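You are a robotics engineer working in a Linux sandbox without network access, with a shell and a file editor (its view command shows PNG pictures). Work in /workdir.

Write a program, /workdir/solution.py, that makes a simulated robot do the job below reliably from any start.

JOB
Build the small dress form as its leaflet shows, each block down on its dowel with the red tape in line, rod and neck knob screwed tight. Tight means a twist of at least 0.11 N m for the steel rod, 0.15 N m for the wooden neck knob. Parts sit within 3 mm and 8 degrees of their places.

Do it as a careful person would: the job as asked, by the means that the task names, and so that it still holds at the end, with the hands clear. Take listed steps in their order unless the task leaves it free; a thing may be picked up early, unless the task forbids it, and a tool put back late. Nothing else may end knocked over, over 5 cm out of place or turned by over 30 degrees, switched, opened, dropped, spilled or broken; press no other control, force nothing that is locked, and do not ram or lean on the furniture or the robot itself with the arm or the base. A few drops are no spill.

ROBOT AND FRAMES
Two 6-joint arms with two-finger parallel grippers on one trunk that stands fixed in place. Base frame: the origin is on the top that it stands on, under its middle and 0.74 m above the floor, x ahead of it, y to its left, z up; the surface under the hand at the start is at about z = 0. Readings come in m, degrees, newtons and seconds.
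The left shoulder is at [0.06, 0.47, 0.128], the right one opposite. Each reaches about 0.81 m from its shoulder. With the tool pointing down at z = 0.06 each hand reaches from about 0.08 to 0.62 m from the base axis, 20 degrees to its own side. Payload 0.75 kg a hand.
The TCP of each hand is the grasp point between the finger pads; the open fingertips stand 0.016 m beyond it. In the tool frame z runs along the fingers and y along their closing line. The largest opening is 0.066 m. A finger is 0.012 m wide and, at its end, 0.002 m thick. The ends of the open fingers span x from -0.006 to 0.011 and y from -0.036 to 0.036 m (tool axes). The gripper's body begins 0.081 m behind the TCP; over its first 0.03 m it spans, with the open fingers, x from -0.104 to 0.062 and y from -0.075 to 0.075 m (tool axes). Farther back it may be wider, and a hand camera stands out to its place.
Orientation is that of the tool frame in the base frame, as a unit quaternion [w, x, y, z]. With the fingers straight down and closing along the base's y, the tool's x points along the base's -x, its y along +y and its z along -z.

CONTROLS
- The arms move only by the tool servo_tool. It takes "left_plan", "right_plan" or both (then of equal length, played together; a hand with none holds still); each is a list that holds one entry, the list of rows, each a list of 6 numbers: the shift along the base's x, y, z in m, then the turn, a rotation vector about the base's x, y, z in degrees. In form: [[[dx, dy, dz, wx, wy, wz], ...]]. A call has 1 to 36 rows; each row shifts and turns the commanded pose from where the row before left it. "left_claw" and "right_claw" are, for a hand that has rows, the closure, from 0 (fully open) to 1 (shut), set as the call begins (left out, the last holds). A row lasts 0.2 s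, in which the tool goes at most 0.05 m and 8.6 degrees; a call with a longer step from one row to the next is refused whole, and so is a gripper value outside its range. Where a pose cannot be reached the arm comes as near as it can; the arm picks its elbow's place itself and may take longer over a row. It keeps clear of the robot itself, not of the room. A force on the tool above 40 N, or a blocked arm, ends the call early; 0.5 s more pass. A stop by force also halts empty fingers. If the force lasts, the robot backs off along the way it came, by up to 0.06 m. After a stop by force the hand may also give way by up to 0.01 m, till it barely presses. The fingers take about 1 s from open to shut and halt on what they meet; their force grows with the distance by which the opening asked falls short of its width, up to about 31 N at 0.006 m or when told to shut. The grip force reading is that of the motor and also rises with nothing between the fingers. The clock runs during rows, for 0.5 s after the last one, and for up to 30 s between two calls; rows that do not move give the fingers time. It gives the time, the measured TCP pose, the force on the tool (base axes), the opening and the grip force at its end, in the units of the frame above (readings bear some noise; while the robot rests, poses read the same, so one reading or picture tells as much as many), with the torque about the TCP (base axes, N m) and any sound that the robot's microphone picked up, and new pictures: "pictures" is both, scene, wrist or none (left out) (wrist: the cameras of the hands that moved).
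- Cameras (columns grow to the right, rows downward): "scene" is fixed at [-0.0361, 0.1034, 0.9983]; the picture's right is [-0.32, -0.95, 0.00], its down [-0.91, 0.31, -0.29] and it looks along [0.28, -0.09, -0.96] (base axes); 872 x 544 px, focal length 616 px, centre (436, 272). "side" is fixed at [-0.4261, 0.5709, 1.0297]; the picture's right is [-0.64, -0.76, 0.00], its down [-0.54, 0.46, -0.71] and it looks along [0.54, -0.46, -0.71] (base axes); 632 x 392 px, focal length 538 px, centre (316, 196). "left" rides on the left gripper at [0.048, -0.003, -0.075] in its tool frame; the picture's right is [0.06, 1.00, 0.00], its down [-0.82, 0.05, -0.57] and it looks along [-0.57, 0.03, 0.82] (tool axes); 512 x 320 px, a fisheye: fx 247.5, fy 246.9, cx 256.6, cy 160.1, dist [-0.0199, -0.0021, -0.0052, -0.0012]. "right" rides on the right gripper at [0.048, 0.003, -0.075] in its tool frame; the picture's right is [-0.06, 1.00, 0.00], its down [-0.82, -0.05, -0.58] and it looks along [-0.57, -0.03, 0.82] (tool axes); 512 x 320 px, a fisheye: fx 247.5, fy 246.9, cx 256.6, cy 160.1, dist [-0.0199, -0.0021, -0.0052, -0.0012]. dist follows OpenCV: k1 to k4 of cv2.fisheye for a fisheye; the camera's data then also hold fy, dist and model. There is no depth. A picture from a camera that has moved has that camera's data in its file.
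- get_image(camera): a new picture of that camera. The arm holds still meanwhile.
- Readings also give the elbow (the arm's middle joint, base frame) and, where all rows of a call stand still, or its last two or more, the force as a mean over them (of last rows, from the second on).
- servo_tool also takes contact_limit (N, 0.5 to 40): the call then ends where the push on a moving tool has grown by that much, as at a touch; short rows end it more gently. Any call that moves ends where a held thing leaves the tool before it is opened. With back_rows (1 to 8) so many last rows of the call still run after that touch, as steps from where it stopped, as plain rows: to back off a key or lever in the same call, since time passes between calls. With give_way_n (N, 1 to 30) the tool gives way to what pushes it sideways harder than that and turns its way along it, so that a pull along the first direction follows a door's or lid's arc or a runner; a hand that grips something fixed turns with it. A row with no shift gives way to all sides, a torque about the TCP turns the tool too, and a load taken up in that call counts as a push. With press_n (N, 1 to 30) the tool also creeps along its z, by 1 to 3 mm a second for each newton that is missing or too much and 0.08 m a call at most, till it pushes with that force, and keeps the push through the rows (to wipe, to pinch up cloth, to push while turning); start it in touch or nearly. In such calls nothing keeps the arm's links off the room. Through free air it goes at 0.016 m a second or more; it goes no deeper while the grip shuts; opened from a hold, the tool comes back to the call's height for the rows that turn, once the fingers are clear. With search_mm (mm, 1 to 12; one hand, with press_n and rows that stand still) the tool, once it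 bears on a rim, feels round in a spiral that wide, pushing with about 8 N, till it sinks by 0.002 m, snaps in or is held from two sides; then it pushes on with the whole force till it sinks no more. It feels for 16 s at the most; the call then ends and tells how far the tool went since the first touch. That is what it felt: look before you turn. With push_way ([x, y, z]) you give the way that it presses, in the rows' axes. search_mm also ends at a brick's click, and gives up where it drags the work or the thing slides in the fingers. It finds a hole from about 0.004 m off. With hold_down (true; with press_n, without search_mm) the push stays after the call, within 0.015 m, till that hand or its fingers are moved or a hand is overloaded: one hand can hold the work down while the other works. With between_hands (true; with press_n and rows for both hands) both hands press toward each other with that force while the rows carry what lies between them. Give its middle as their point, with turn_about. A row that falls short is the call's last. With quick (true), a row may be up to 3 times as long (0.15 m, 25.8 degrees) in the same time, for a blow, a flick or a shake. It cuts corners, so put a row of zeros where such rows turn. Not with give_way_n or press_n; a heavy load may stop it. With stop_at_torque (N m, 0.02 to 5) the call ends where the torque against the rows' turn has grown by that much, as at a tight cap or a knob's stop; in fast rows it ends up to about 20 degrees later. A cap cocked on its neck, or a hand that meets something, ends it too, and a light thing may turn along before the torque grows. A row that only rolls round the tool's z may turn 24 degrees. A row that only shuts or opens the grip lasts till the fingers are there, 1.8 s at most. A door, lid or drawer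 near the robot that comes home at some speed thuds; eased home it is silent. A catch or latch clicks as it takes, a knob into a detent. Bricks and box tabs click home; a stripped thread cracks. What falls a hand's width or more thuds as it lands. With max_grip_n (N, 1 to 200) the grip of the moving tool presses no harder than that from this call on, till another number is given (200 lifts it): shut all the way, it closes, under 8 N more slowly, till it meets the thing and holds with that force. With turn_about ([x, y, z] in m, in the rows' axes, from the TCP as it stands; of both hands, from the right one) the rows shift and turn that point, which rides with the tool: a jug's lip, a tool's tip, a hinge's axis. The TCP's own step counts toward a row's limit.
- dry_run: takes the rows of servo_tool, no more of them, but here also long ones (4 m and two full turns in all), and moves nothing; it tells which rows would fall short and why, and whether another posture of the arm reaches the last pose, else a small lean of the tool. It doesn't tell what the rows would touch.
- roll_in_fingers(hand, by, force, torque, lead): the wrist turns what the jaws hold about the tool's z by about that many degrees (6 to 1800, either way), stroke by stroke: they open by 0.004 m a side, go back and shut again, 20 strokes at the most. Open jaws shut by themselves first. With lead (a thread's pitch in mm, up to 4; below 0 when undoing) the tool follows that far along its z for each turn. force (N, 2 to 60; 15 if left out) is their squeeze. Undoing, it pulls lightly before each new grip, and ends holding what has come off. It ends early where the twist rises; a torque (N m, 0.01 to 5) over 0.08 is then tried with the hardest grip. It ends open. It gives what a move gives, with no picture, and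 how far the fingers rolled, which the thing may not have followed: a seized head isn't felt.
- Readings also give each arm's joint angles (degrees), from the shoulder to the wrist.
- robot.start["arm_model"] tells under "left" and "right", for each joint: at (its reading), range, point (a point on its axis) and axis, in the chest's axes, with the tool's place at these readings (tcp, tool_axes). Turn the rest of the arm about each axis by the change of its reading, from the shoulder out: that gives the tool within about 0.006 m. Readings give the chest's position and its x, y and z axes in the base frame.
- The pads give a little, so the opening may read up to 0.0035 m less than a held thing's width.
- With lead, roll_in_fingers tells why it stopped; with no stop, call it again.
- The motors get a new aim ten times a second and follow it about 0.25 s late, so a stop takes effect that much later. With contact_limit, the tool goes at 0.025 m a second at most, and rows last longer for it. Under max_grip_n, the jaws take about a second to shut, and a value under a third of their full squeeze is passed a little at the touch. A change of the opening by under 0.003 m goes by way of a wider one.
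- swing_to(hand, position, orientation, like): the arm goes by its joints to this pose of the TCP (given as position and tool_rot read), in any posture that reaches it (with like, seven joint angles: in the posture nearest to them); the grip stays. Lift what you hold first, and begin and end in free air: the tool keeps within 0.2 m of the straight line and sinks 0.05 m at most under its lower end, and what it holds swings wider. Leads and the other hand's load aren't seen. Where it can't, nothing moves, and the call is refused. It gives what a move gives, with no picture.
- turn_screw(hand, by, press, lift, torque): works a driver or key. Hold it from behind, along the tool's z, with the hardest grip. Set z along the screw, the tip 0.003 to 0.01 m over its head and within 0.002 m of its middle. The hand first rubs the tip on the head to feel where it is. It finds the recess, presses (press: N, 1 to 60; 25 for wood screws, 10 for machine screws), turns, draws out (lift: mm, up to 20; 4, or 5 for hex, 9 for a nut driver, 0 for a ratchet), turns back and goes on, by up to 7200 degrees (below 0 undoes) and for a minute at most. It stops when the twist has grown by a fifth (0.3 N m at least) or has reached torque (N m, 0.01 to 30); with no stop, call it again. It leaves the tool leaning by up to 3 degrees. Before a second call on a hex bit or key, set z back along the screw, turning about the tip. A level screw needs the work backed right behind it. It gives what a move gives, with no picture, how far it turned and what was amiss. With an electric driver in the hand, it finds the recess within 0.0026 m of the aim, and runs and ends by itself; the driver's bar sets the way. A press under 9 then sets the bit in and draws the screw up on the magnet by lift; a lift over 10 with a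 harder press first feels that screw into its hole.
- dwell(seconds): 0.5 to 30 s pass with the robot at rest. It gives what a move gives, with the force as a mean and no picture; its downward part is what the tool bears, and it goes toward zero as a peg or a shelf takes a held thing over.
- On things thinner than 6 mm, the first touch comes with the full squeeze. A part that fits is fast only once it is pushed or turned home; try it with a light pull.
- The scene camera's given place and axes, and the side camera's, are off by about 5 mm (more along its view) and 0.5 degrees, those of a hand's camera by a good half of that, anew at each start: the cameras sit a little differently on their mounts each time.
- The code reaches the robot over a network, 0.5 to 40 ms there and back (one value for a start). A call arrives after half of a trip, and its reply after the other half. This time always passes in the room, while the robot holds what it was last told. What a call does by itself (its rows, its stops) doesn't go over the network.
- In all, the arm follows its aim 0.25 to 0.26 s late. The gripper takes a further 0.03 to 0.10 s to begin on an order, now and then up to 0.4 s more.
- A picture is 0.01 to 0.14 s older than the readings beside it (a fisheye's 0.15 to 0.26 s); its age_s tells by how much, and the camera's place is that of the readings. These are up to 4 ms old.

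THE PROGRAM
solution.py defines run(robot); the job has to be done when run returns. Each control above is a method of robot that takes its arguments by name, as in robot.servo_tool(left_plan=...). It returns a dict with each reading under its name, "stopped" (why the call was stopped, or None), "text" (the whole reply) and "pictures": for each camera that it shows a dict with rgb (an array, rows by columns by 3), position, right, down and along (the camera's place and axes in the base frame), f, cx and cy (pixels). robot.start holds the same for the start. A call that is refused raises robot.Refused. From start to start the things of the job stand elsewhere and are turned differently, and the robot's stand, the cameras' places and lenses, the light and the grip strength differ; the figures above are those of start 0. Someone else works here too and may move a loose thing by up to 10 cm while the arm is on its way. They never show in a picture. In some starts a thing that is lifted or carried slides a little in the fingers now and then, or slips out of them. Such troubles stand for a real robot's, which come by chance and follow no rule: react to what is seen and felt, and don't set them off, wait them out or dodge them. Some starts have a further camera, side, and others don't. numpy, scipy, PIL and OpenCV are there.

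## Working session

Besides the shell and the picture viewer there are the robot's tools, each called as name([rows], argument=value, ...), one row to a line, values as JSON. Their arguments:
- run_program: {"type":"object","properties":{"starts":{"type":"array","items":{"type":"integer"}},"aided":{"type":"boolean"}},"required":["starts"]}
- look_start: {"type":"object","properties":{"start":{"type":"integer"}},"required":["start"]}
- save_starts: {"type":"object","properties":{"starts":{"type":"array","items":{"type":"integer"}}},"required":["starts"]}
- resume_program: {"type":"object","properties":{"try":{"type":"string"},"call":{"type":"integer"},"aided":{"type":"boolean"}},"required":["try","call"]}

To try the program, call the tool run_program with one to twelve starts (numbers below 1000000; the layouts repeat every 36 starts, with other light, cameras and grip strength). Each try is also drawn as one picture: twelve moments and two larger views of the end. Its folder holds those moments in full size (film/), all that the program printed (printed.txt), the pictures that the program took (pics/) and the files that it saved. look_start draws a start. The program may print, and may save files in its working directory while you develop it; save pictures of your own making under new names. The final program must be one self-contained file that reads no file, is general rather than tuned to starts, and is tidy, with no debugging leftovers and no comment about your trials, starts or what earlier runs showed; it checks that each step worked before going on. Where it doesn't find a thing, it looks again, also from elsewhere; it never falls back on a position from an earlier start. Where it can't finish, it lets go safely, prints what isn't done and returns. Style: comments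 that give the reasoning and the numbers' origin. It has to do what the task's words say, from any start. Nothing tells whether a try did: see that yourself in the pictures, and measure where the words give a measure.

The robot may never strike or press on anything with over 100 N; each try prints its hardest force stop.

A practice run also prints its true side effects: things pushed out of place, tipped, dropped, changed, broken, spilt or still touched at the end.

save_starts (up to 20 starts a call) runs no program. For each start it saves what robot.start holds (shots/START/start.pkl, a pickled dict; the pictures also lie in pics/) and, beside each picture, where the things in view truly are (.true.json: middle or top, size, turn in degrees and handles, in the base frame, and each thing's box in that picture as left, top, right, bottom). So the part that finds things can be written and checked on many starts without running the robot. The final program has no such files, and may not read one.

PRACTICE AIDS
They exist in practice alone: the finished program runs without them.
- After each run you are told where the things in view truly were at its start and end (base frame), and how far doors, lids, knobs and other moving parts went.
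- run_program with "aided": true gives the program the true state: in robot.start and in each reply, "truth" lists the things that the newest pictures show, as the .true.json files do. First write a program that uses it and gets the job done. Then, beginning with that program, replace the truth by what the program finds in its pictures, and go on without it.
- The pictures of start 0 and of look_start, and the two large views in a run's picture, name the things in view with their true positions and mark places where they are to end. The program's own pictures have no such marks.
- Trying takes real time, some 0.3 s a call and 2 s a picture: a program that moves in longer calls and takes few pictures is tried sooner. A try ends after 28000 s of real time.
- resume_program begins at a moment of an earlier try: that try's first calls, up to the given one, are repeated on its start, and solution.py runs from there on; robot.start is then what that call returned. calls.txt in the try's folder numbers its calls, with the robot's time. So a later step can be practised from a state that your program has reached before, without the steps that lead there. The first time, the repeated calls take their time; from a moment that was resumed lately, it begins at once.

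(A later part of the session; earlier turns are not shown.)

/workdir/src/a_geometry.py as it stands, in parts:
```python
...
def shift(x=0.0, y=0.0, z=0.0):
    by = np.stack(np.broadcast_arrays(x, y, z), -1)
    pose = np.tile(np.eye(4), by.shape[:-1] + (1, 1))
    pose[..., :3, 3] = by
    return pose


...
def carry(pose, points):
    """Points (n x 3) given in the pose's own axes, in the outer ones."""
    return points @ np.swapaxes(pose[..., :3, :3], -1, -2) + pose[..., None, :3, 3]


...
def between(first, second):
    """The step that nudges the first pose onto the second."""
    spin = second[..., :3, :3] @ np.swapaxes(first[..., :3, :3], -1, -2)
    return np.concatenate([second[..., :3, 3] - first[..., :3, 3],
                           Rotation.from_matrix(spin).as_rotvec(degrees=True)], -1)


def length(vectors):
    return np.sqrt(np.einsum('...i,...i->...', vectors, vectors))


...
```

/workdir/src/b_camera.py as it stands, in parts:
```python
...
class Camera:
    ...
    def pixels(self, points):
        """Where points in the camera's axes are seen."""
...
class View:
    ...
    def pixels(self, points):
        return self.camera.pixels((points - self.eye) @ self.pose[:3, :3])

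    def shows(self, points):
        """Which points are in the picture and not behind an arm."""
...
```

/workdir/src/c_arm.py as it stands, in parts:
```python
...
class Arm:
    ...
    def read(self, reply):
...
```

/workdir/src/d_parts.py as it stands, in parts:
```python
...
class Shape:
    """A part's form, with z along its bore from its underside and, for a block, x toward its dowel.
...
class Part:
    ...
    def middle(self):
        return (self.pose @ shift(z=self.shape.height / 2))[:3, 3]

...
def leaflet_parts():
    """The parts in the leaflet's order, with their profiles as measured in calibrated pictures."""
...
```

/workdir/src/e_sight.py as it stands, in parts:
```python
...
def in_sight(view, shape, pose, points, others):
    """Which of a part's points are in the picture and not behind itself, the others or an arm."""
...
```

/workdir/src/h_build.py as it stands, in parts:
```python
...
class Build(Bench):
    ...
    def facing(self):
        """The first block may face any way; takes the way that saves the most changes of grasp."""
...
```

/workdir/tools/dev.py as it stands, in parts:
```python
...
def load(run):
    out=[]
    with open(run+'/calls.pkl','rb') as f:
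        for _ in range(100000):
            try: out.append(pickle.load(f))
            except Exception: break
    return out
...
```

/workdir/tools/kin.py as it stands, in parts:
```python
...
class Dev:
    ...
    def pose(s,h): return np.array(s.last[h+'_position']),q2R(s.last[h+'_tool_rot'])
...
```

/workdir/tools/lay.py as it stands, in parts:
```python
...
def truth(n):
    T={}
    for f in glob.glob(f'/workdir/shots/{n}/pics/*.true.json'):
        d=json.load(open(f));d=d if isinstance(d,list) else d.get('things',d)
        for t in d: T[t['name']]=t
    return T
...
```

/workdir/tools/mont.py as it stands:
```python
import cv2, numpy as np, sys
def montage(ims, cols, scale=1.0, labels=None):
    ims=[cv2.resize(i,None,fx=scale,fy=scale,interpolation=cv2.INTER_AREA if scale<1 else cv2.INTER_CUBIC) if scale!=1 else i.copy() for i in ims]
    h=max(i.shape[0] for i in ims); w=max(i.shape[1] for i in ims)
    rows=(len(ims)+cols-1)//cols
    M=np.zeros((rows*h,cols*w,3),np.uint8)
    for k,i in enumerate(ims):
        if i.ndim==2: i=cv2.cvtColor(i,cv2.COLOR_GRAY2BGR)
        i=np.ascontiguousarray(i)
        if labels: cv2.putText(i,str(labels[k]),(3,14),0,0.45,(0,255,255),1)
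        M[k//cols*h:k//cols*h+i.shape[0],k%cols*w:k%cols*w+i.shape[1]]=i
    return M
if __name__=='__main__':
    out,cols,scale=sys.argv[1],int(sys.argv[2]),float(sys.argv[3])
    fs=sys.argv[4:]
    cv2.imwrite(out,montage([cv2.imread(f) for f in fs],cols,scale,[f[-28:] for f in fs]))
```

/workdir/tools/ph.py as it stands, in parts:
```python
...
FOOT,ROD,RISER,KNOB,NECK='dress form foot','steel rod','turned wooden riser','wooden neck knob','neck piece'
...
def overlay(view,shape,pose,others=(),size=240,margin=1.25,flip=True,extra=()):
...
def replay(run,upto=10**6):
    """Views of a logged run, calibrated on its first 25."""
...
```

```bash
cd /workdir; cat tools/t_shape.py; grep -n "hold rod\|register" runs/017_start1/out.txt | head -30; ls runs/017_start1 | head -50
```

```text
import os; os.environ['OMP_NUM_THREADS']=os.environ['OPENBLAS_NUM_THREADS']='1'
from ph import *
import ph,inspect
src=open('/workdir/src/e_sight.py').read()
src=src.replace("edges = shape.edges[np.where(shape.drawn, facing.any(1), facing[:, 0] != facing[:, 1])]\n    edges = edges[in_sight(view, shape, pose, edges[:, 0], others)]",
"idx=np.where(np.where(shape.drawn, facing.any(1), facing[:, 0] != facing[:, 1]))[0];idx=idx[in_sight(view, shape, pose, shape.edges[idx, 0], others)];edges=shape.edges[idx]").replace("lever, strength, exact\n","lever, strength, exact,idx,push@pose[:3,:3]\n")
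G=dict(vars(ph));exec(src,G);ev=G['edge_evidence']
sets=[]
A,V=old_views(0);T={}
for v in V[73:]: T.update(v.truth)
sets.append((V[73:],T,3.))
for n in(4,5,6,8,26,28,29,35):
    B,V=replay(f'015_start{n}')
    for h in('left','right'): sets.append(([v for v in V if v.camera.name==h],V[-1].truth,1.))
F={'riser':([(0,15),(8,15),(12,10),(20,10),(24,19),(32,19)],'walnut',{}),
'hip block':([(0,43,26,0),(10,45,27,0),(20,46,28,0),(30,45.5,27.5,0),(38,44.5,27,0)],'linen',dict(band=('blue',20),dowel=True)),
'high hip block':([(0,44.5,27,0),(11,42,26,0),(22,38,24,0),(32,34.5,23,0)],'linen',dict(dowel=True)),
'waist block':([(0,34.5,23,0),(9,32,21.5,0),(17,31,21,0),(26,32,21,0),(35,34.5,23,0)],'linen',dict(band=('green',16),dowel=True)),
'bust block':([(0,34.5,23,0),(11,37,25,-1),(22,40,27.5,-2),(34,41,27,-1),(45,41.5,24.5,0)],'linen',dict(band=('yellow',24),dowel=True)),
'shoulder block':([(0,41.5,24.5,0),(8,44,23,0),(16,46,21,0),(24,42,19,0),(32,28,16,0),(38,15,14,0)],'linen',{}),
'neck piece':([(0,13.5),(18,13)],'linen',{}),
'neck knob':([(0,14),(10,14),(15,11),(19,4),(21,4),(25,6.5),(29,2)],'walnut',{})}
for name in sys.argv[1:]:
    prof,mat,kw=F[name];prof=np.array(prof,float)+.013;prof[0,0]=0;blk=prof.shape[1]==4
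    free=[(i,j) for i in range(len(prof)) for j in range(prof.shape[1]) if j>0 or(not blk and 0<i<len(prof)-1)]
    x0=np.r_[[prof[k] for k in free],kw['band'][1]+.1 if 'band' in kw else 0,20,5.5,2,1.5];x=x0.copy()
    def mk(x):
        p=prof.copy()
        for k,v in zip(free,x): p[k]=v
        ph.DOWEL_X,ph.BORE,ph.TAPE_HALF,ph.BAND_HALF=x[-4:]/1e3;k=dict(kw)
        if 'band' in k: k['band']=(k['band'][0],x[-5])
        return Shape(p,mat,**k),p
    cases=[]
    for V,T,w in sets:
        P=leaflet_parts()
        for p in P: p.pose=true_pose(p,T)
        P=[p for p in P if p.pose is not None];p=[p for p in P if p.name==name]
        if not p or T[LONG.get(name,name)]['tilt']>1: continue
        p=p[0];W=[v for v in best_views(V,p.middle,8) if length(v.eye-p.middle)<(.25 if w>1 else .5) and length(np.subtract(v.truth.get(LONG.get(name,name),T[LONG.get(name,name)])['centre'],T[LONG.get(name,name)]['centre']))<.0015]
        if len(W)>2: cases.append([p.pose,W,[q for q in P if q is not p],w])
    dbt=np.array([.004]*3+[.3,.3,4*blk+1e-3])
    for it in range(5):
        S,_=mk(x);D=[]
        for k in range(len(x)):
            S2,_=mk(x+np.eye(len(x))[k]*1e-3);D.append((S2.edges[:,0]-S.edges[:,0])/1e-3 if S2.edges.shape==S.edges.shape else 0*S.edges[:,0])
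        D=np.array(D);H=np.eye(len(x))/1.0**2;g=(x0-x)/1.0**2;sc=[]
        for c in cases:
            c[0],s=fit(S,c[0],c[1],dbt*[1,1,1,.01,.01,1],c[2],3);sc.append(s)
            if s<.35: continue
            for v in c[1]:
                q,_=fit(S,c[0],[v],[.0004]*3+[.01]*3,c[2],1)
                e=ev(v,S,q,c[2],5)
                if e is None: continue
                wt,lev,st,ex,idx,push=e;m=st*np.exp(-.5*(ex/(2.5 if it<2 and c[3]>1 else 1.2))**2);b=m.argmax(1);r=np.arange(len(b))
                J=np.c_[np.einsum('kni,ni->nk',D[:,idx],push),lev[:,:3]*1e-3];ww=wt*m[r,b]*c[3]/.7**2
                h=J.T*ww@J+np.diag([0]*len(x)+[1/.5**2]*3);gg=J.T*ww@ex[r,b];K=h[:-3,-3:]@np.linalg.inv(h[-3:,-3:])
                H+=h[:-3,:-3]-K@h[-3:,:-3];g+=gg[:-3]-K@gg[-3:]
        x=x+1.3*np.linalg.solve(H,g)
        if it in(0,4): print(name,len(cases),'close',round(sc[0],2),'mean',np.mean(sc).round(2))
    print([tuple(r) for r in mk(x)[1].round(1).tolist()],x[-5:]);mk(x0)
23:      register right 0.81 [ 0.6  0.  -0.8]
24:      register scene 0.79 [ 0.4  0.  -1.6]
25:      register left 0.67 [ 0.6 -1.6 -1.9]
26:      register left 0.7 [ 0.8 -2.4 -2.7]
27:      hold rod [0.48, 0.17, 0.22, 0.1, 0.21] [ 0.4  1.   0.2  0.3 -0.2  2.8] vs truth [ 0.8 -0.6 -5. ] yaw -0 tilt 0/1
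29:      hold rod [0.61, 0.14, 0.28, 0.09, 0.18] [-0.7  0.5  1.3 -0.1  0.  -0.8] vs truth [ 0.7  1.1 -2.9] yaw -0 tilt 3/2
35:      register right 0.83 [-0.1  0.1 -0.8]
36:      register scene 0.8 [ 0.4  0.1 -1.5]
37:      register left 0.72 [ 0.8 -1.9 -1.7]
38:      register left 0.67 [ 1.1 -2.4 -2.6]
39:      hold rod [0.61, 0.22, 0.22, 0.1, 0.22] [-0.3 -1.5  5.  -0.3 -0.   3.5] vs truth [ 1.1 -0.9  1.7] yaw -0 tilt 1/1
40:      register right 0.83 [ 0.5 -0.3 -0.6]
41:      register scene 0.8 [ 0.4  0.  -1.5]
42:      register left 0.73 [ 0.3 -1.7 -1.9]
43:      register left 0.7 [ 0.9 -2.8 -2.7]
44:      hold rod [0.61, 0.18, 0.17, 0.08, 0.19] [-0.4  0.2 -0.4  0.1 -0.   5.8] vs truth [ 0.5 -1.4  1.2] yaw -0 tilt 0/1
45:      register right 0.84 [ 0.3  0.1 -1. ]
46:      register scene 0.79 [ 0.4  0.  -1.2]
47:      register left 0.72 [ 0.4 -1.6 -2.1]
48:      register left 0.71 [ 0.8 -2.8 -2.8]
49:      hold rod [0.58, 0.2, 0.2, 0.11, 0.14] [-0.1  0.2 -0.   0.1  0.1  0.3] vs truth [ 1.  -1.   1.3] yaw -0 tilt 1/1
50:      register right 0.84 [ 0.4 -0.2 -0.9]
51:      register scene 0.77 [ 0.4  0.  -1.3]
52:      register left 0.72 [ 0.7 -1.9 -2. ]
53:      register left 0.72 [ 1.  -2.7 -2.6]
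54:      hold rod [0.58, 0.19, 0.24, 0.11, 0.17] [ 0.4  0.7  0.3  0.2 -0.1 -4.3] vs truth [ 1.1 -0.3  1.8] yaw -0 tilt 1/1
56:      hold rod [0.57, 0.23, 0.12, 0.15, 0.09] [ 0.6 -0.  -2.5  0.   0.   0.4] vs truth [ 0.8 -1.  -1.1] yaw -0 tilt 1/2
62:      register right 0.78 [ 0.3 -0.3 -0.9]
63:      register scene 0.8 [ 0.4  0.  -1.6]
64:      register left 0.71 [ 0.6 -1.8 -2.2]
calls.pkl
calls.txt
film
film.png
out.txt
pics
printed.txt
snap0132_rod.jpg
snap0147_rod.jpg
snap0187_rod.jpg
snap0201_rod.jpg
snap0220_rod.jpg
snap0236_rod.jpg
snap0242_rod.jpg
snap0284_rod.jpg
snap0303_rod.jpg
snap0322_rod.jpg
snap0339_rod.jpg
solution.py
state105.pkl
state80.pkl
```

```bash
cd /workdir; sed -n 1,100p src/b_camera.py
```

```text
# ----------------------------------------------------------------------------------- cameras

class Camera:
    """A lens, where it is mounted and, for a hand's camera, the arm that carries it."""

    def __init__(self, name, picture, arm=None):
        self.name, self.arm = name, arm
        self.focal = np.array([picture['f'], picture.get('fy', picture['f'])])
        self.centre = np.array([picture['cx'], picture['cy']]) - 0.5  # to pixel indices
        self.fisheye = picture.get('dist')
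        self.size = np.array(picture['rgb'].shape[1::-1])
        pose = shift(*picture['position'])
        axes = np.array([picture['right'], picture['down'], picture['along']]).T
        pose[:3, :3] = Rotation.from_matrix(axes).as_matrix()
        self.given_mount = inverse(arm.tool_at(arm.motors)) @ pose if arm else pose
        self.mount_error = np.zeros(6)

    @property
    def mount(self):
        return nudge(self.given_mount, self.mount_error)

    def _stretch(self, angle):
        k, a2 = self.fisheye, angle * angle
        return 1 + a2 * (k[0] + a2 * (k[1] + a2 * (k[2] + a2 * k[3])))

    def pixels(self, points):
        """Where points in the camera's axes are seen."""
        if self.fisheye is None:
            scale = 1 / np.maximum(points[..., Z], 1e-3)
        else:
            aside = length(points[..., :2]) + 1e-12
            angle = np.arctan2(aside, points[..., Z])
            scale = angle * self._stretch(np.minimum(angle, 1.3)) / aside
        return points[..., :2] * scale[..., None] * self.focal + self.centre

    def rays(self, pixels):
        """Unit rays in the camera's axes."""
        flat = (pixels - self.centre) / self.focal
        ahead = np.ones(flat.shape[:-1])
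        if self.fisheye is not None:
            angle = seen = length(flat) + 1e-12
            for _ in range(8):
                angle = seen / self._stretch(np.minimum(angle, 1.3))
            ahead = seen / np.tan(angle)
        return unit(np.concatenate([flat, ahead[..., None]], -1))


class View:
    """One picture, the motor angles at its moment and the balls that stand for the arms in it."""

    def __init__(self, camera, rgb, screens):
        self.camera, self.rgb, self.screens = camera, rgb, screens
        self.motors = camera.arm.motors if camera.arm else None
        self.jitter = np.zeros(6)  # what the motors' counting steps leave of this pose's error
        self.corners = None
        self.place()

    def place(self):
        """Works the camera's pose out from the calibration as it stands."""
        arm = self.camera.arm
        carrier = arm.tool_at(self.motors + arm.offsets) if arm else np.eye(4)
        self.pose = nudge(carrier @ self.camera.mount, self.jitter)
        self.eye, self.clear_to = self.pose[:3, 3], None

    def pixels(self, points):
        return self.camera.pixels((points - self.eye) @ self.pose[:3, :3])

    def shows(self, points):
        """Which points are in the picture and not behind an arm."""
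        if self.clear_to is None:
            columns, rows = (np.arange(1, size, 3) for size in self.camera.size)
            rays = self.camera.rays(np.stack(np.meshgrid(columns, rows), -1))
            clear_to = np.where(rays[..., Z] > 0.55, 9.0, 0)  # a fisheye's corners are black
            for middle, radius in zip((self.screens[:, :3] - self.eye) @ self.pose[:3, :3], self.screens[:, 3]):
                rim = np.sqrt(max(middle @ middle - (radius + 0.002) ** 2, 0))
                if rim > 0.02:  # nearer than that is only the camera's own housing
                    clear_to[(rays @ middle > rim) & (clear_to > rim)] = rim
            self.clear_to = np.pad(clear_to, 1)
        cell = np.clip(self.pixels(points) / 3 + 1, 0, np.array(self.clear_to.shape[::-1]) - 1).astype(int)
        return length(points - self.eye) + 0.002 < self.clear_to[cell[..., 1], cell[..., 0]]

    def find_corners(self):
        """SIFT features as rays and descriptors; none on the black fingers, which ride along."""
        grey = cv2.cvtColor(self.rgb, cv2.COLOR_RGB2GRAY)
        dark = cv2.morphologyEx(np.uint8(grey < 45), cv2.MORPH_OPEN, np.ones((11, 11)))
        sift = cv2.SIFT_create(900, contrastThreshold=0.02, enable_precise_upscale=True)
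        spots, looks = sift.detectAndCompute(grey, 1 - cv2.dilate(dark, np.ones((15, 15))))
        if looks is None:
            looks = np.zeros((0, 128), np.float32)
        pixels = np.array([spot.pt for spot in spots]).reshape(-1, 2)
        self.corners = self.camera.rays(pixels), np.sqrt(looks / (looks.sum(1, keepdims=True) + 1e-6))


# ------------------------------------------------------------------------------- calibration

# Expected sizes of the errors: the task's figures for the cameras and, for the joints, its
# "2 to 6 degrees" at the hand, most of which arises in the wrist.
JOINT_DOUBT = [1.5, 0.7, 0.7, 4.0, 1.5, 2.0]
HAND_MOUNT_DOUBT = [0.003] * 3 + [0.25] * 3
FIXED_MOUNT_DOUBT = [0.006, 0.006, 0.012] + [0.5] * 3
```

```bash
cd /workdir; cat > tools/t_shape2.py <<'EOF'
import os; os.environ['OMP_NUM_THREADS']=os.environ['OPENBLAS_NUM_THREADS']='1'
from ph import *
import ph
src=open('/workdir/src/e_sight.py').read()
src=src.replace("edges = shape.edges[np.where(shape.drawn, facing.any(1), facing[:, 0] != facing[:, 1])]\n    edges = edges[in_sight(view, shape, pose, edges[:, 0], others)]",
"idx=np.where(np.where(shape.drawn, facing.any(1), facing[:, 0] != facing[:, 1]))[0];idx=idx[in_sight(view, shape, pose, shape.edges[idx, 0], others)];edges=shape.edges[idx]").replace("lever, strength, exact\n","lever, strength, exact,idx,push@pose[:3,:3]\n")
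G=dict(vars(ph));exec(src,G);ev=G['edge_evidence']
cases=[]
for n,k in((1,105),(8,86),(9,86)):
    B,V=replay(f'017_start{n}',230);d,_=pickle.load(open(f'/workdir/runs/017_start{n}/state{k}.pkl','rb'));P=d['parts'];f=P[0]
    t0=[v for v in V if v.n>=k-6][0].truth[FOOT]['centre']
    W=[]
    for v in V:
        if v.camera.arm and FOOT in v.truth and length(np.subtract(v.truth[FOOT]['centre'],t0))<.001 and length(v.eye-f.middle)<.45 and v.shows(f.middle[None])[0] and all(length(v.eye-w.eye)>.02 for w in W): W.append(v)
    W.sort(key=lambda v:length(v.eye-f.middle));W=W[:9];print(n,[(v.camera.name[0],int(length(v.eye-f.middle)*1e3),int(v.eye[2]*1e3)) for v in W])
    cases.append([f.pose,W,P[2:]])
    del B,V
pickle.dump(cases,open('/workdir/v/footcases.pkl','wb'))
S=leaflet_parts()[0].shape
ims=[]
for c in cases:
    for v in sorted(c[1],key=lambda v:v.eye[2])[:2]:
        p=v.pixels(carry(c[0],np.array([[0,0,.012]])))[0];s=-3.2*length(v.eye-c[0][:3,3])/.17
        ims.append(cv2.warpAffine(np.uint8(255*(v.rgb[...,::-1]/255)**.55),np.array([[s,0,330-s*p[0]],[0,s,190-s*p[1]]]),(660,420),flags=cv2.INTER_CUBIC))
cv2.imwrite('/workdir/v/a.jpg',np.vstack([np.hstack(ims[i:i+2]) for i in(0,2,4)]))
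EOF
cd tools && timeout 550 python t_shape2.py
```

```text
1 [('r', 156, 170), ('l', 171, 73), ('r', 173, 128), ('l', 183, 79), ('r', 217, 110), ('r', 319, 334)]
8 [('l', 186, 83), ('l', 188, 114), ('r', 214, 109), ('r', 216, 109), ('r', 329, 344), ('r', 412, 430), ('l', 432, 422)]
9 [('l', 173, 77), ('l', 186, 79), ('r', 211, 108), ('r', 212, 107), ('r', 305, 296), ('r', 323, 337), ('r', 410, 424)]Traceback (most recent call last):
  File "/workdir/tools/t_shape2.py", line 18, in <module>
    pickle.dump(cases,open('/workdir/v/footcases.pkl','wb'))
    ~~~~~~~~~~~^^^^^^^^^^^^^^^^^^^^^^^^^^^^^^^^^^^^^^^^^^^^^
AttributeError: Can't get local object 'replay.<locals>.RB'
```

View /workdir/v/a.jpg

```text
The path /workdir/v/a.jpg does not exist. Please provide a valid path.
```

```bash
cd /workdir; sed -i 's/    del B,V/    for a in B.arms: a.robot=None/' tools/t_shape2.py; cd tools && timeout 550 python t_shape2.py
```

```text
1 [('r', 156, 170), ('l', 171, 73), ('r', 173, 128), ('l', 183, 79), ('r', 217, 110), ('r', 319, 334)]
8 [('l', 186, 83), ('l', 188, 114), ('r', 214, 109), ('r', 216, 109), ('r', 329, 344), ('r', 412, 430), ('l', 432, 422)]
9 [('l', 173, 77), ('l', 186, 79), ('r', 211, 108), ('r', 212, 107), ('r', 305, 296), ('r', 323, 337), ('r', 410, 424)]
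```

View /workdir/v/a.jpg

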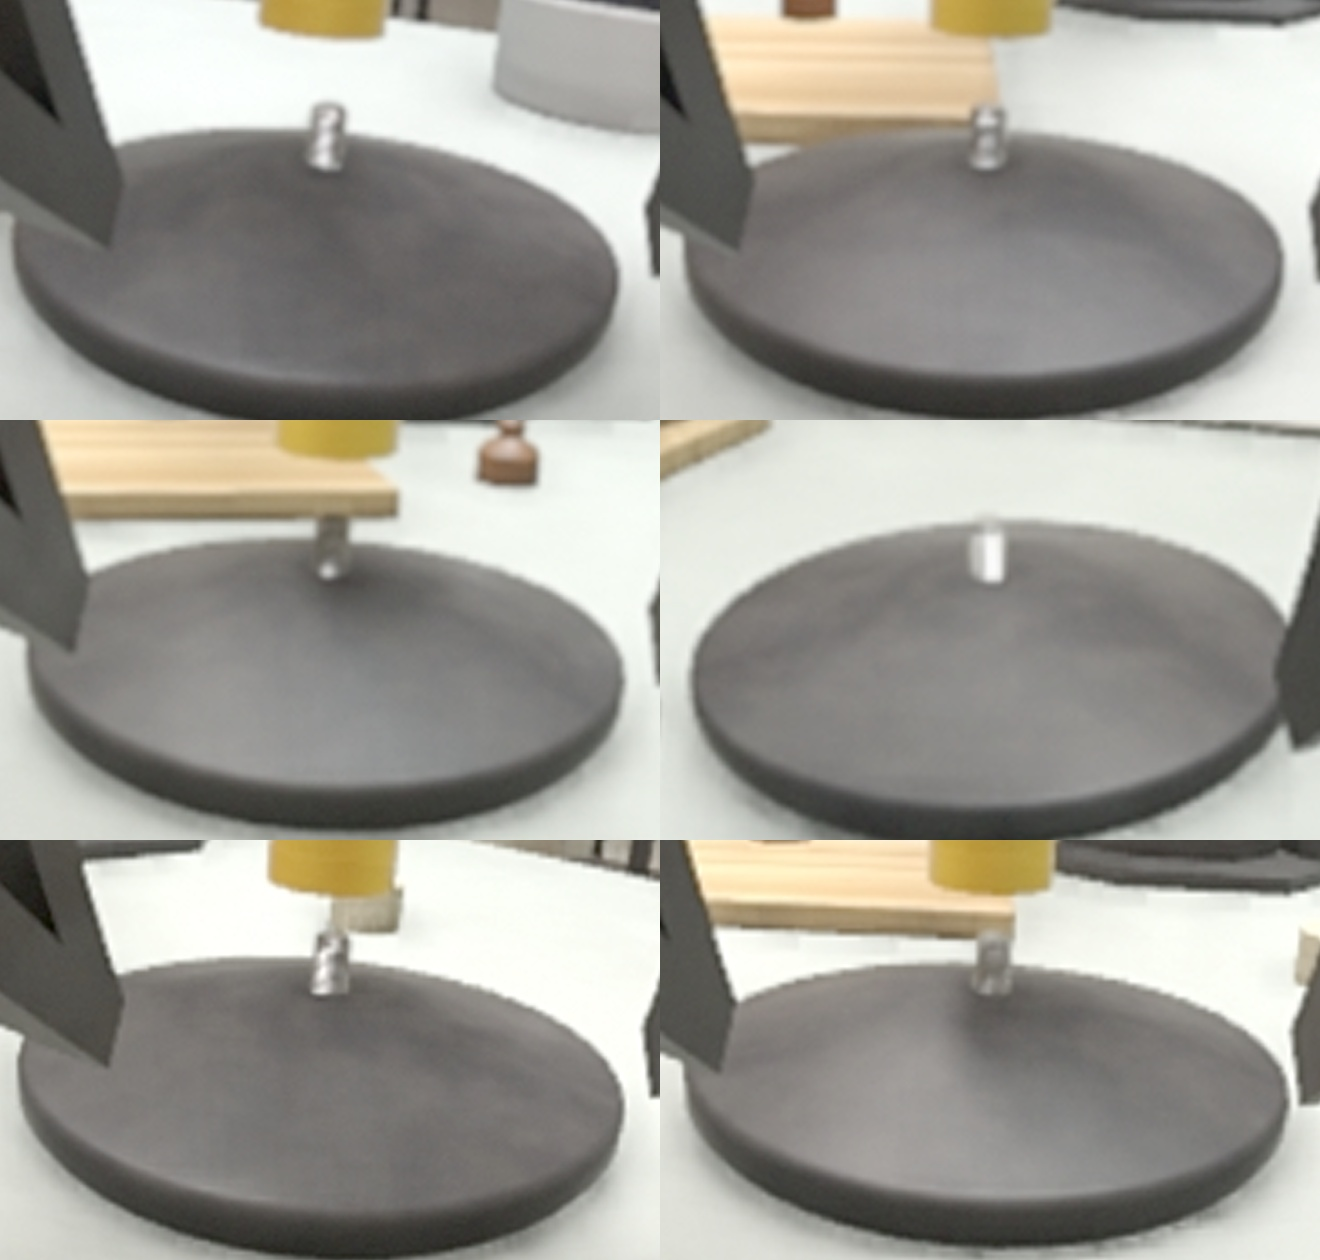

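```bash
cd /workdir; head -8 tools/t_shape2.py > tools/t_shape3.py; cat >> tools/t_shape3.py <<'EOF'
cases=pickle.load(open('/workdir/v/footcases.pkl','rb'))
prof=np.array([(0, 64), (8, 64), (10, 62), (14, 38), (21, 12), (21.1, 4), (34, 4)],float)+.013;prof[0,0]=0
free=[(0,1),(1,0),(1,1),(2,0),(2,1),(3,0),(4,0),(5,1),(6,1),(6,0)]
x0=np.array([prof[k] for k in free]);x=x0.copy()
def mk(x):
    p=prof.copy()
    for k,v in zip(free,x): p[k]=v
    p[5,0]=p[4,0]+.1
    return Shape(p,'black'),p
for c in cases: c[0]=shift(z=-.0015)@c[0]
for it in range(10):
    S,_=mk(x);D=[]
    for k in range(len(x)):
        S2,_=mk(x+np.eye(len(x))[k]*1e-3);D.append((S2.edges[:,0]-S.edges[:,0])/1e-3 if S2.edges.shape==S.edges.shape else 0*S.edges[:,0])
    D=np.array(D);H=np.eye(len(x))/2.0**2;g=(x0-x)/2.0**2;sc=[]
    for c in cases:
        c[0],s=fit(S,c[0],c[1],[.002]*3+[0]*3,c[2],3);sc.append(s)
        for v in c[1]:
            q,_=fit(S,c[0],[v],[.0006]*3+[0]*3,c[2],2)
            wt,lev,st,ex,idx,push=ev(v,S,q,c[2],5);m=st*np.exp(-.5*(ex/(2 if it<4 else 1.2))**2);b=m.argmax(1);r=np.arange(len(b))
            J=np.c_[np.einsum('kni,ni->nk',D[:,idx],push),lev[:,:3]*1e-3];ww=wt*m[r,b]/.7**2
            h=J.T*ww@J+np.diag([0]*len(x)+[1/.7**2]*3);gg=J.T*ww@ex[r,b];K=h[:-3,-3:]@np.linalg.inv(h[-3:,-3:])
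            H+=h[:-3,:-3]-K@h[-3:,:-3];g+=gg[:-3]-K@gg[-3:]
    x=x+1.2*np.linalg.solve(H,g)
    print(np.round(sc,2).tolist(),[tuple(r) for r in mk(x)[1].round(1).tolist()],[round(c[0][2,3]*1e3,1) for c in cases])
S=mk(x)[0];ims=[]
for c in cases:
    for v in c[1]: q,s=fit(S,c[0],[v],[.002]*3+[0]*3,c[2]);print(v.camera.name,int(v.eye[2]*1e3),round(s,2),between(c[0],q)[:3]*1e3)
    for v in sorted(c[1],key=lambda v:v.eye[2])[:2]: ims.append(overlay(v,S,fit(S,c[0],[v],[.002]*3+[0]*3,c[2])[0],size=660,margin=1.05)[120:-120])
cv2.imwrite('/workdir/v/a.jpg',np.vstack([np.hstack(ims[i:i+2]) for i in(0,2,4)]))
EOF
cd tools && timeout 550 python t_shape3.py
```

```text
[0.54, 0.56, 0.66] [(0.0, 63.4), (8.6, 63.7), (9.9, 62.4), (14.0, 38.0), (21.4, 12.0), (21.5, 3.1), (34.0, 3.2)] [np.float64(-1.6), np.float64(0.2), np.float64(-0.1)]
[0.58, 0.6, 0.7] [(0.0, 63.4), (8.0, 63.9), (9.1, 62.9), (14.0, 38.0), (20.9, 12.0), (21.0, 2.8), (33.5, 3.1)] [np.float64(-1.3), np.float64(0.0), np.float64(0.1)]
[0.62, 0.62, 0.75] [(0.0, 63.2), (7.7, 63.8), (9.1, 62.7), (14.0, 38.0), (20.7, 12.0), (20.8, 2.5), (33.4, 3.1)] [np.float64(-0.8), np.float64(0.5), np.float64(0.9)]
[0.63, 0.63, 0.79] [(0.0, 63.1), (7.2, 63.9), (8.8, 62.8), (14.0, 38.0), (20.5, 12.0), (20.6, 2.6), (33.1, 3.0)] [np.float64(-0.7), np.float64(0.9), np.float64(0.9)]
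[0.64, 0.65, 0.81] [(0.0, 63.0), (7.1, 63.9), (8.7, 62.8), (14.0, 38.0), (20.4, 12.0), (20.5, 2.6), (32.9, 3.2)] [np.float64(-0.5), np.float64(1.1), np.float64(1.0)]
[0.64, 0.66, 0.82] [(0.0, 62.9), (7.0, 63.8), (8.7, 62.7), (14.0, 38.0), (20.4, 12.0), (20.5, 2.6), (32.8, 3.2)] [np.float64(-0.5), np.float64(1.1), np.float64(1.0)]
[0.63, 0.66, 0.83] [(0.0, 62.9), (6.9, 63.8), (8.7, 62.7), (14.0, 38.0), (20.4, 12.0), (20.5, 2.6), (32.8, 3.3)] [np.float64(-0.6), np.float64(1.1), np.float64(1.0)]
[0.63, 0.66, 0.83] [(0.0, 62.9), (6.7, 63.8), (8.7, 62.7), (14.0, 38.0), (20.4, 12.0), (20.5, 2.6), (32.7, 3.3)] [np.float64(-0.6), np.float64(1.1), np.float64(1.0)]
[0.63, 0.67, 0.83] [(0.0, 62.8), (6.6, 63.8), (8.7, 62.8), (14.0, 38.0), (20.5, 12.0), (20.6, 2.7), (32.7, 3.3)] [np.float64(-0.6), np.float64(1.1), np.float64(1.0)]
[0.63, 0.67, 0.83] [(0.0, 62.8), (6.5, 63.8), (8.7, 62.8), (14.0, 38.0), (20.5, 12.0), (20.6, 2.6), (32.7, 3.3)] [np.float64(-0.6), np.float64(1.1), np.float64(1.0)]
right 170 0.82 [-0.6 -0.2  1.6]
left 73 0.78 [ 1.1 -1.5 -0.3]
right 128 0.81 [ 0.3 -1.   1.7]
left 79 0.77 [ 0.2 -1.1 -1. ]
right 110 0.78 [ 0.2  1.1 -0.1]
right 334 0.79 [-0.1 -0.1  1.1]
left 83 0.81 [-0.3 -1.7 -1. ]
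left 114 0.33 [ 3.9 -4.9  7.3]
right 109 0.82 [ 0.1 -0.3  0.3]
right 109 0.85 [-1.   0.8  0.2]
right 344 0.81 [0.2 0.3 0.2]
right 430 0.89 [ 0.6  0.1 -0.3]
left 422 0.87 [ 0.6 -0.6 -0.4]
left 77 0.82 [ 0.5 -0.4  0.3]
left 79 0.82 [0.3 0.2 0.1]
right 108 0.84 [-0.4  0.3 -0. ]
right 107 0.81 [-0.3  0.4 -0.5]
right 296 0.89 [-0.2 -0.1  1.4]
right 337 0.81 [ 0.1  0.2 -0.5]
right 424 0.92 [ 0.   0.4 -1.1]
```

View /workdir/v/a.jpg

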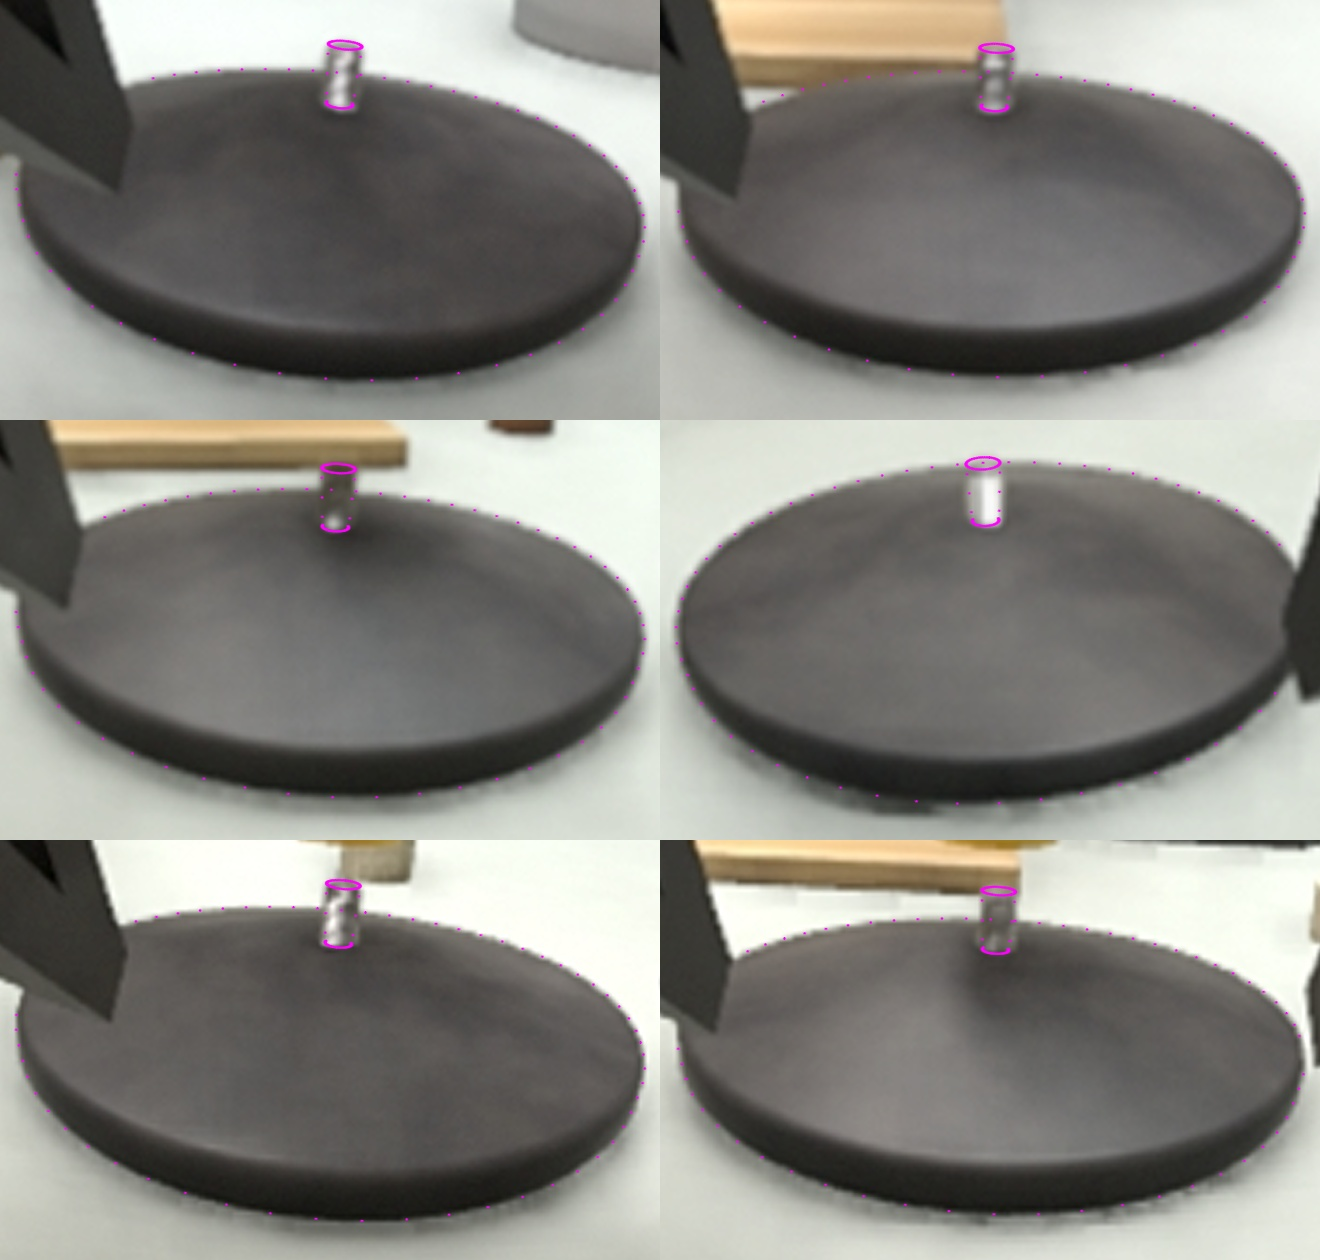

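```bash
cd /workdir/tools; cat > t_x.py <<'EOF'
from ph import *
cases=pickle.load(open('/workdir/v/footcases.pkl','rb'))
S=Shape([(0,62.5),(7.6,63.8),(9.8,62.8),(15,38),(21.6,12),(21.7,3.7),(34,3.7)],'black')
c=cases[1];ims=[]
for v in c[1][:2]:
    print(v.n,v.motors,v.camera.arm.offsets)
    for d in(.002,.004,.008):
        q,s=fit(S,shift(z=-.001)@c[0],[v],[d]*3+[0]*3,c[2]);print(d,round(s,2),between(c[0],q)[:3]*1e3)
    ims.append(overlay(v,S,c[0],size=500,margin=1.3))
cv2.imwrite('/workdir/v/a.jpg',np.hstack(ims))
C=load('/workdir/runs/017_start8')
n=c[1][1].n
for name,k,r in C[n-3:n+3]: print(name,str(k)[:50],r.get('t'),r.get('left_joint angles'),r.get('left_contact_force'),[p.get('age_s') for p in (r.get('pictures') or {}).values()])
EOF
timeout 200 python t_x.py
```

```text
111 [-60.6  16.9 112.2 -57.5  31.7  91.2] [-0.1 -0.  -0.4  0.6  4.  -1.5]
0.002 0.75 [-0.5 -3.8 -2.8]
0.004 0.75 [-0.5 -3.9 -2.8]
0.008 0.75 [-0.5 -3.9 -2.8]
108 [-56.8  64.8  18.1 -39.9 105.6 102.2] [-0.1 -0.  -0.4  0.6  4.  -1.5]
0.002 0.31 [ 3.4 -6.   5.4]
0.004 0.78 [  1.1 -10.5   3.8]
0.008 0.78 [  1.1 -10.5   3.8]
get_image {'camera': 'scene'} None None None [0.043]
servo_tool {'left_plan': [[[0.0009894239806483296, -0.0007503 226.3 [56.8, 65.3, 0.0, 19.4, 39.6, 104.9, -102.7] [-5.5, 10.0, 3.2] []
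dwell {'seconds': 0.5} 227.4 [56.8, 64.8, 0.0, 18.1, 39.9, 105.6, -102.2] [-7.4, 10.1, 3.7] []
get_image {'camera': 'left'} None None None [0.204]
servo_tool {'left_plan': [[[0.0044310875150208595, 0.00180640 231.5 [60.6, 16.9, 0.0, 112.1, 57.2, 31.8, -91.1] [0.0, -1.9, 1.5] []
dwell {'seconds': 0.5} 232.6 [60.6, 16.9, 0.0, 112.2, 57.5, 31.7, -91.2] [0.9, -0.5, 1.5] []
```

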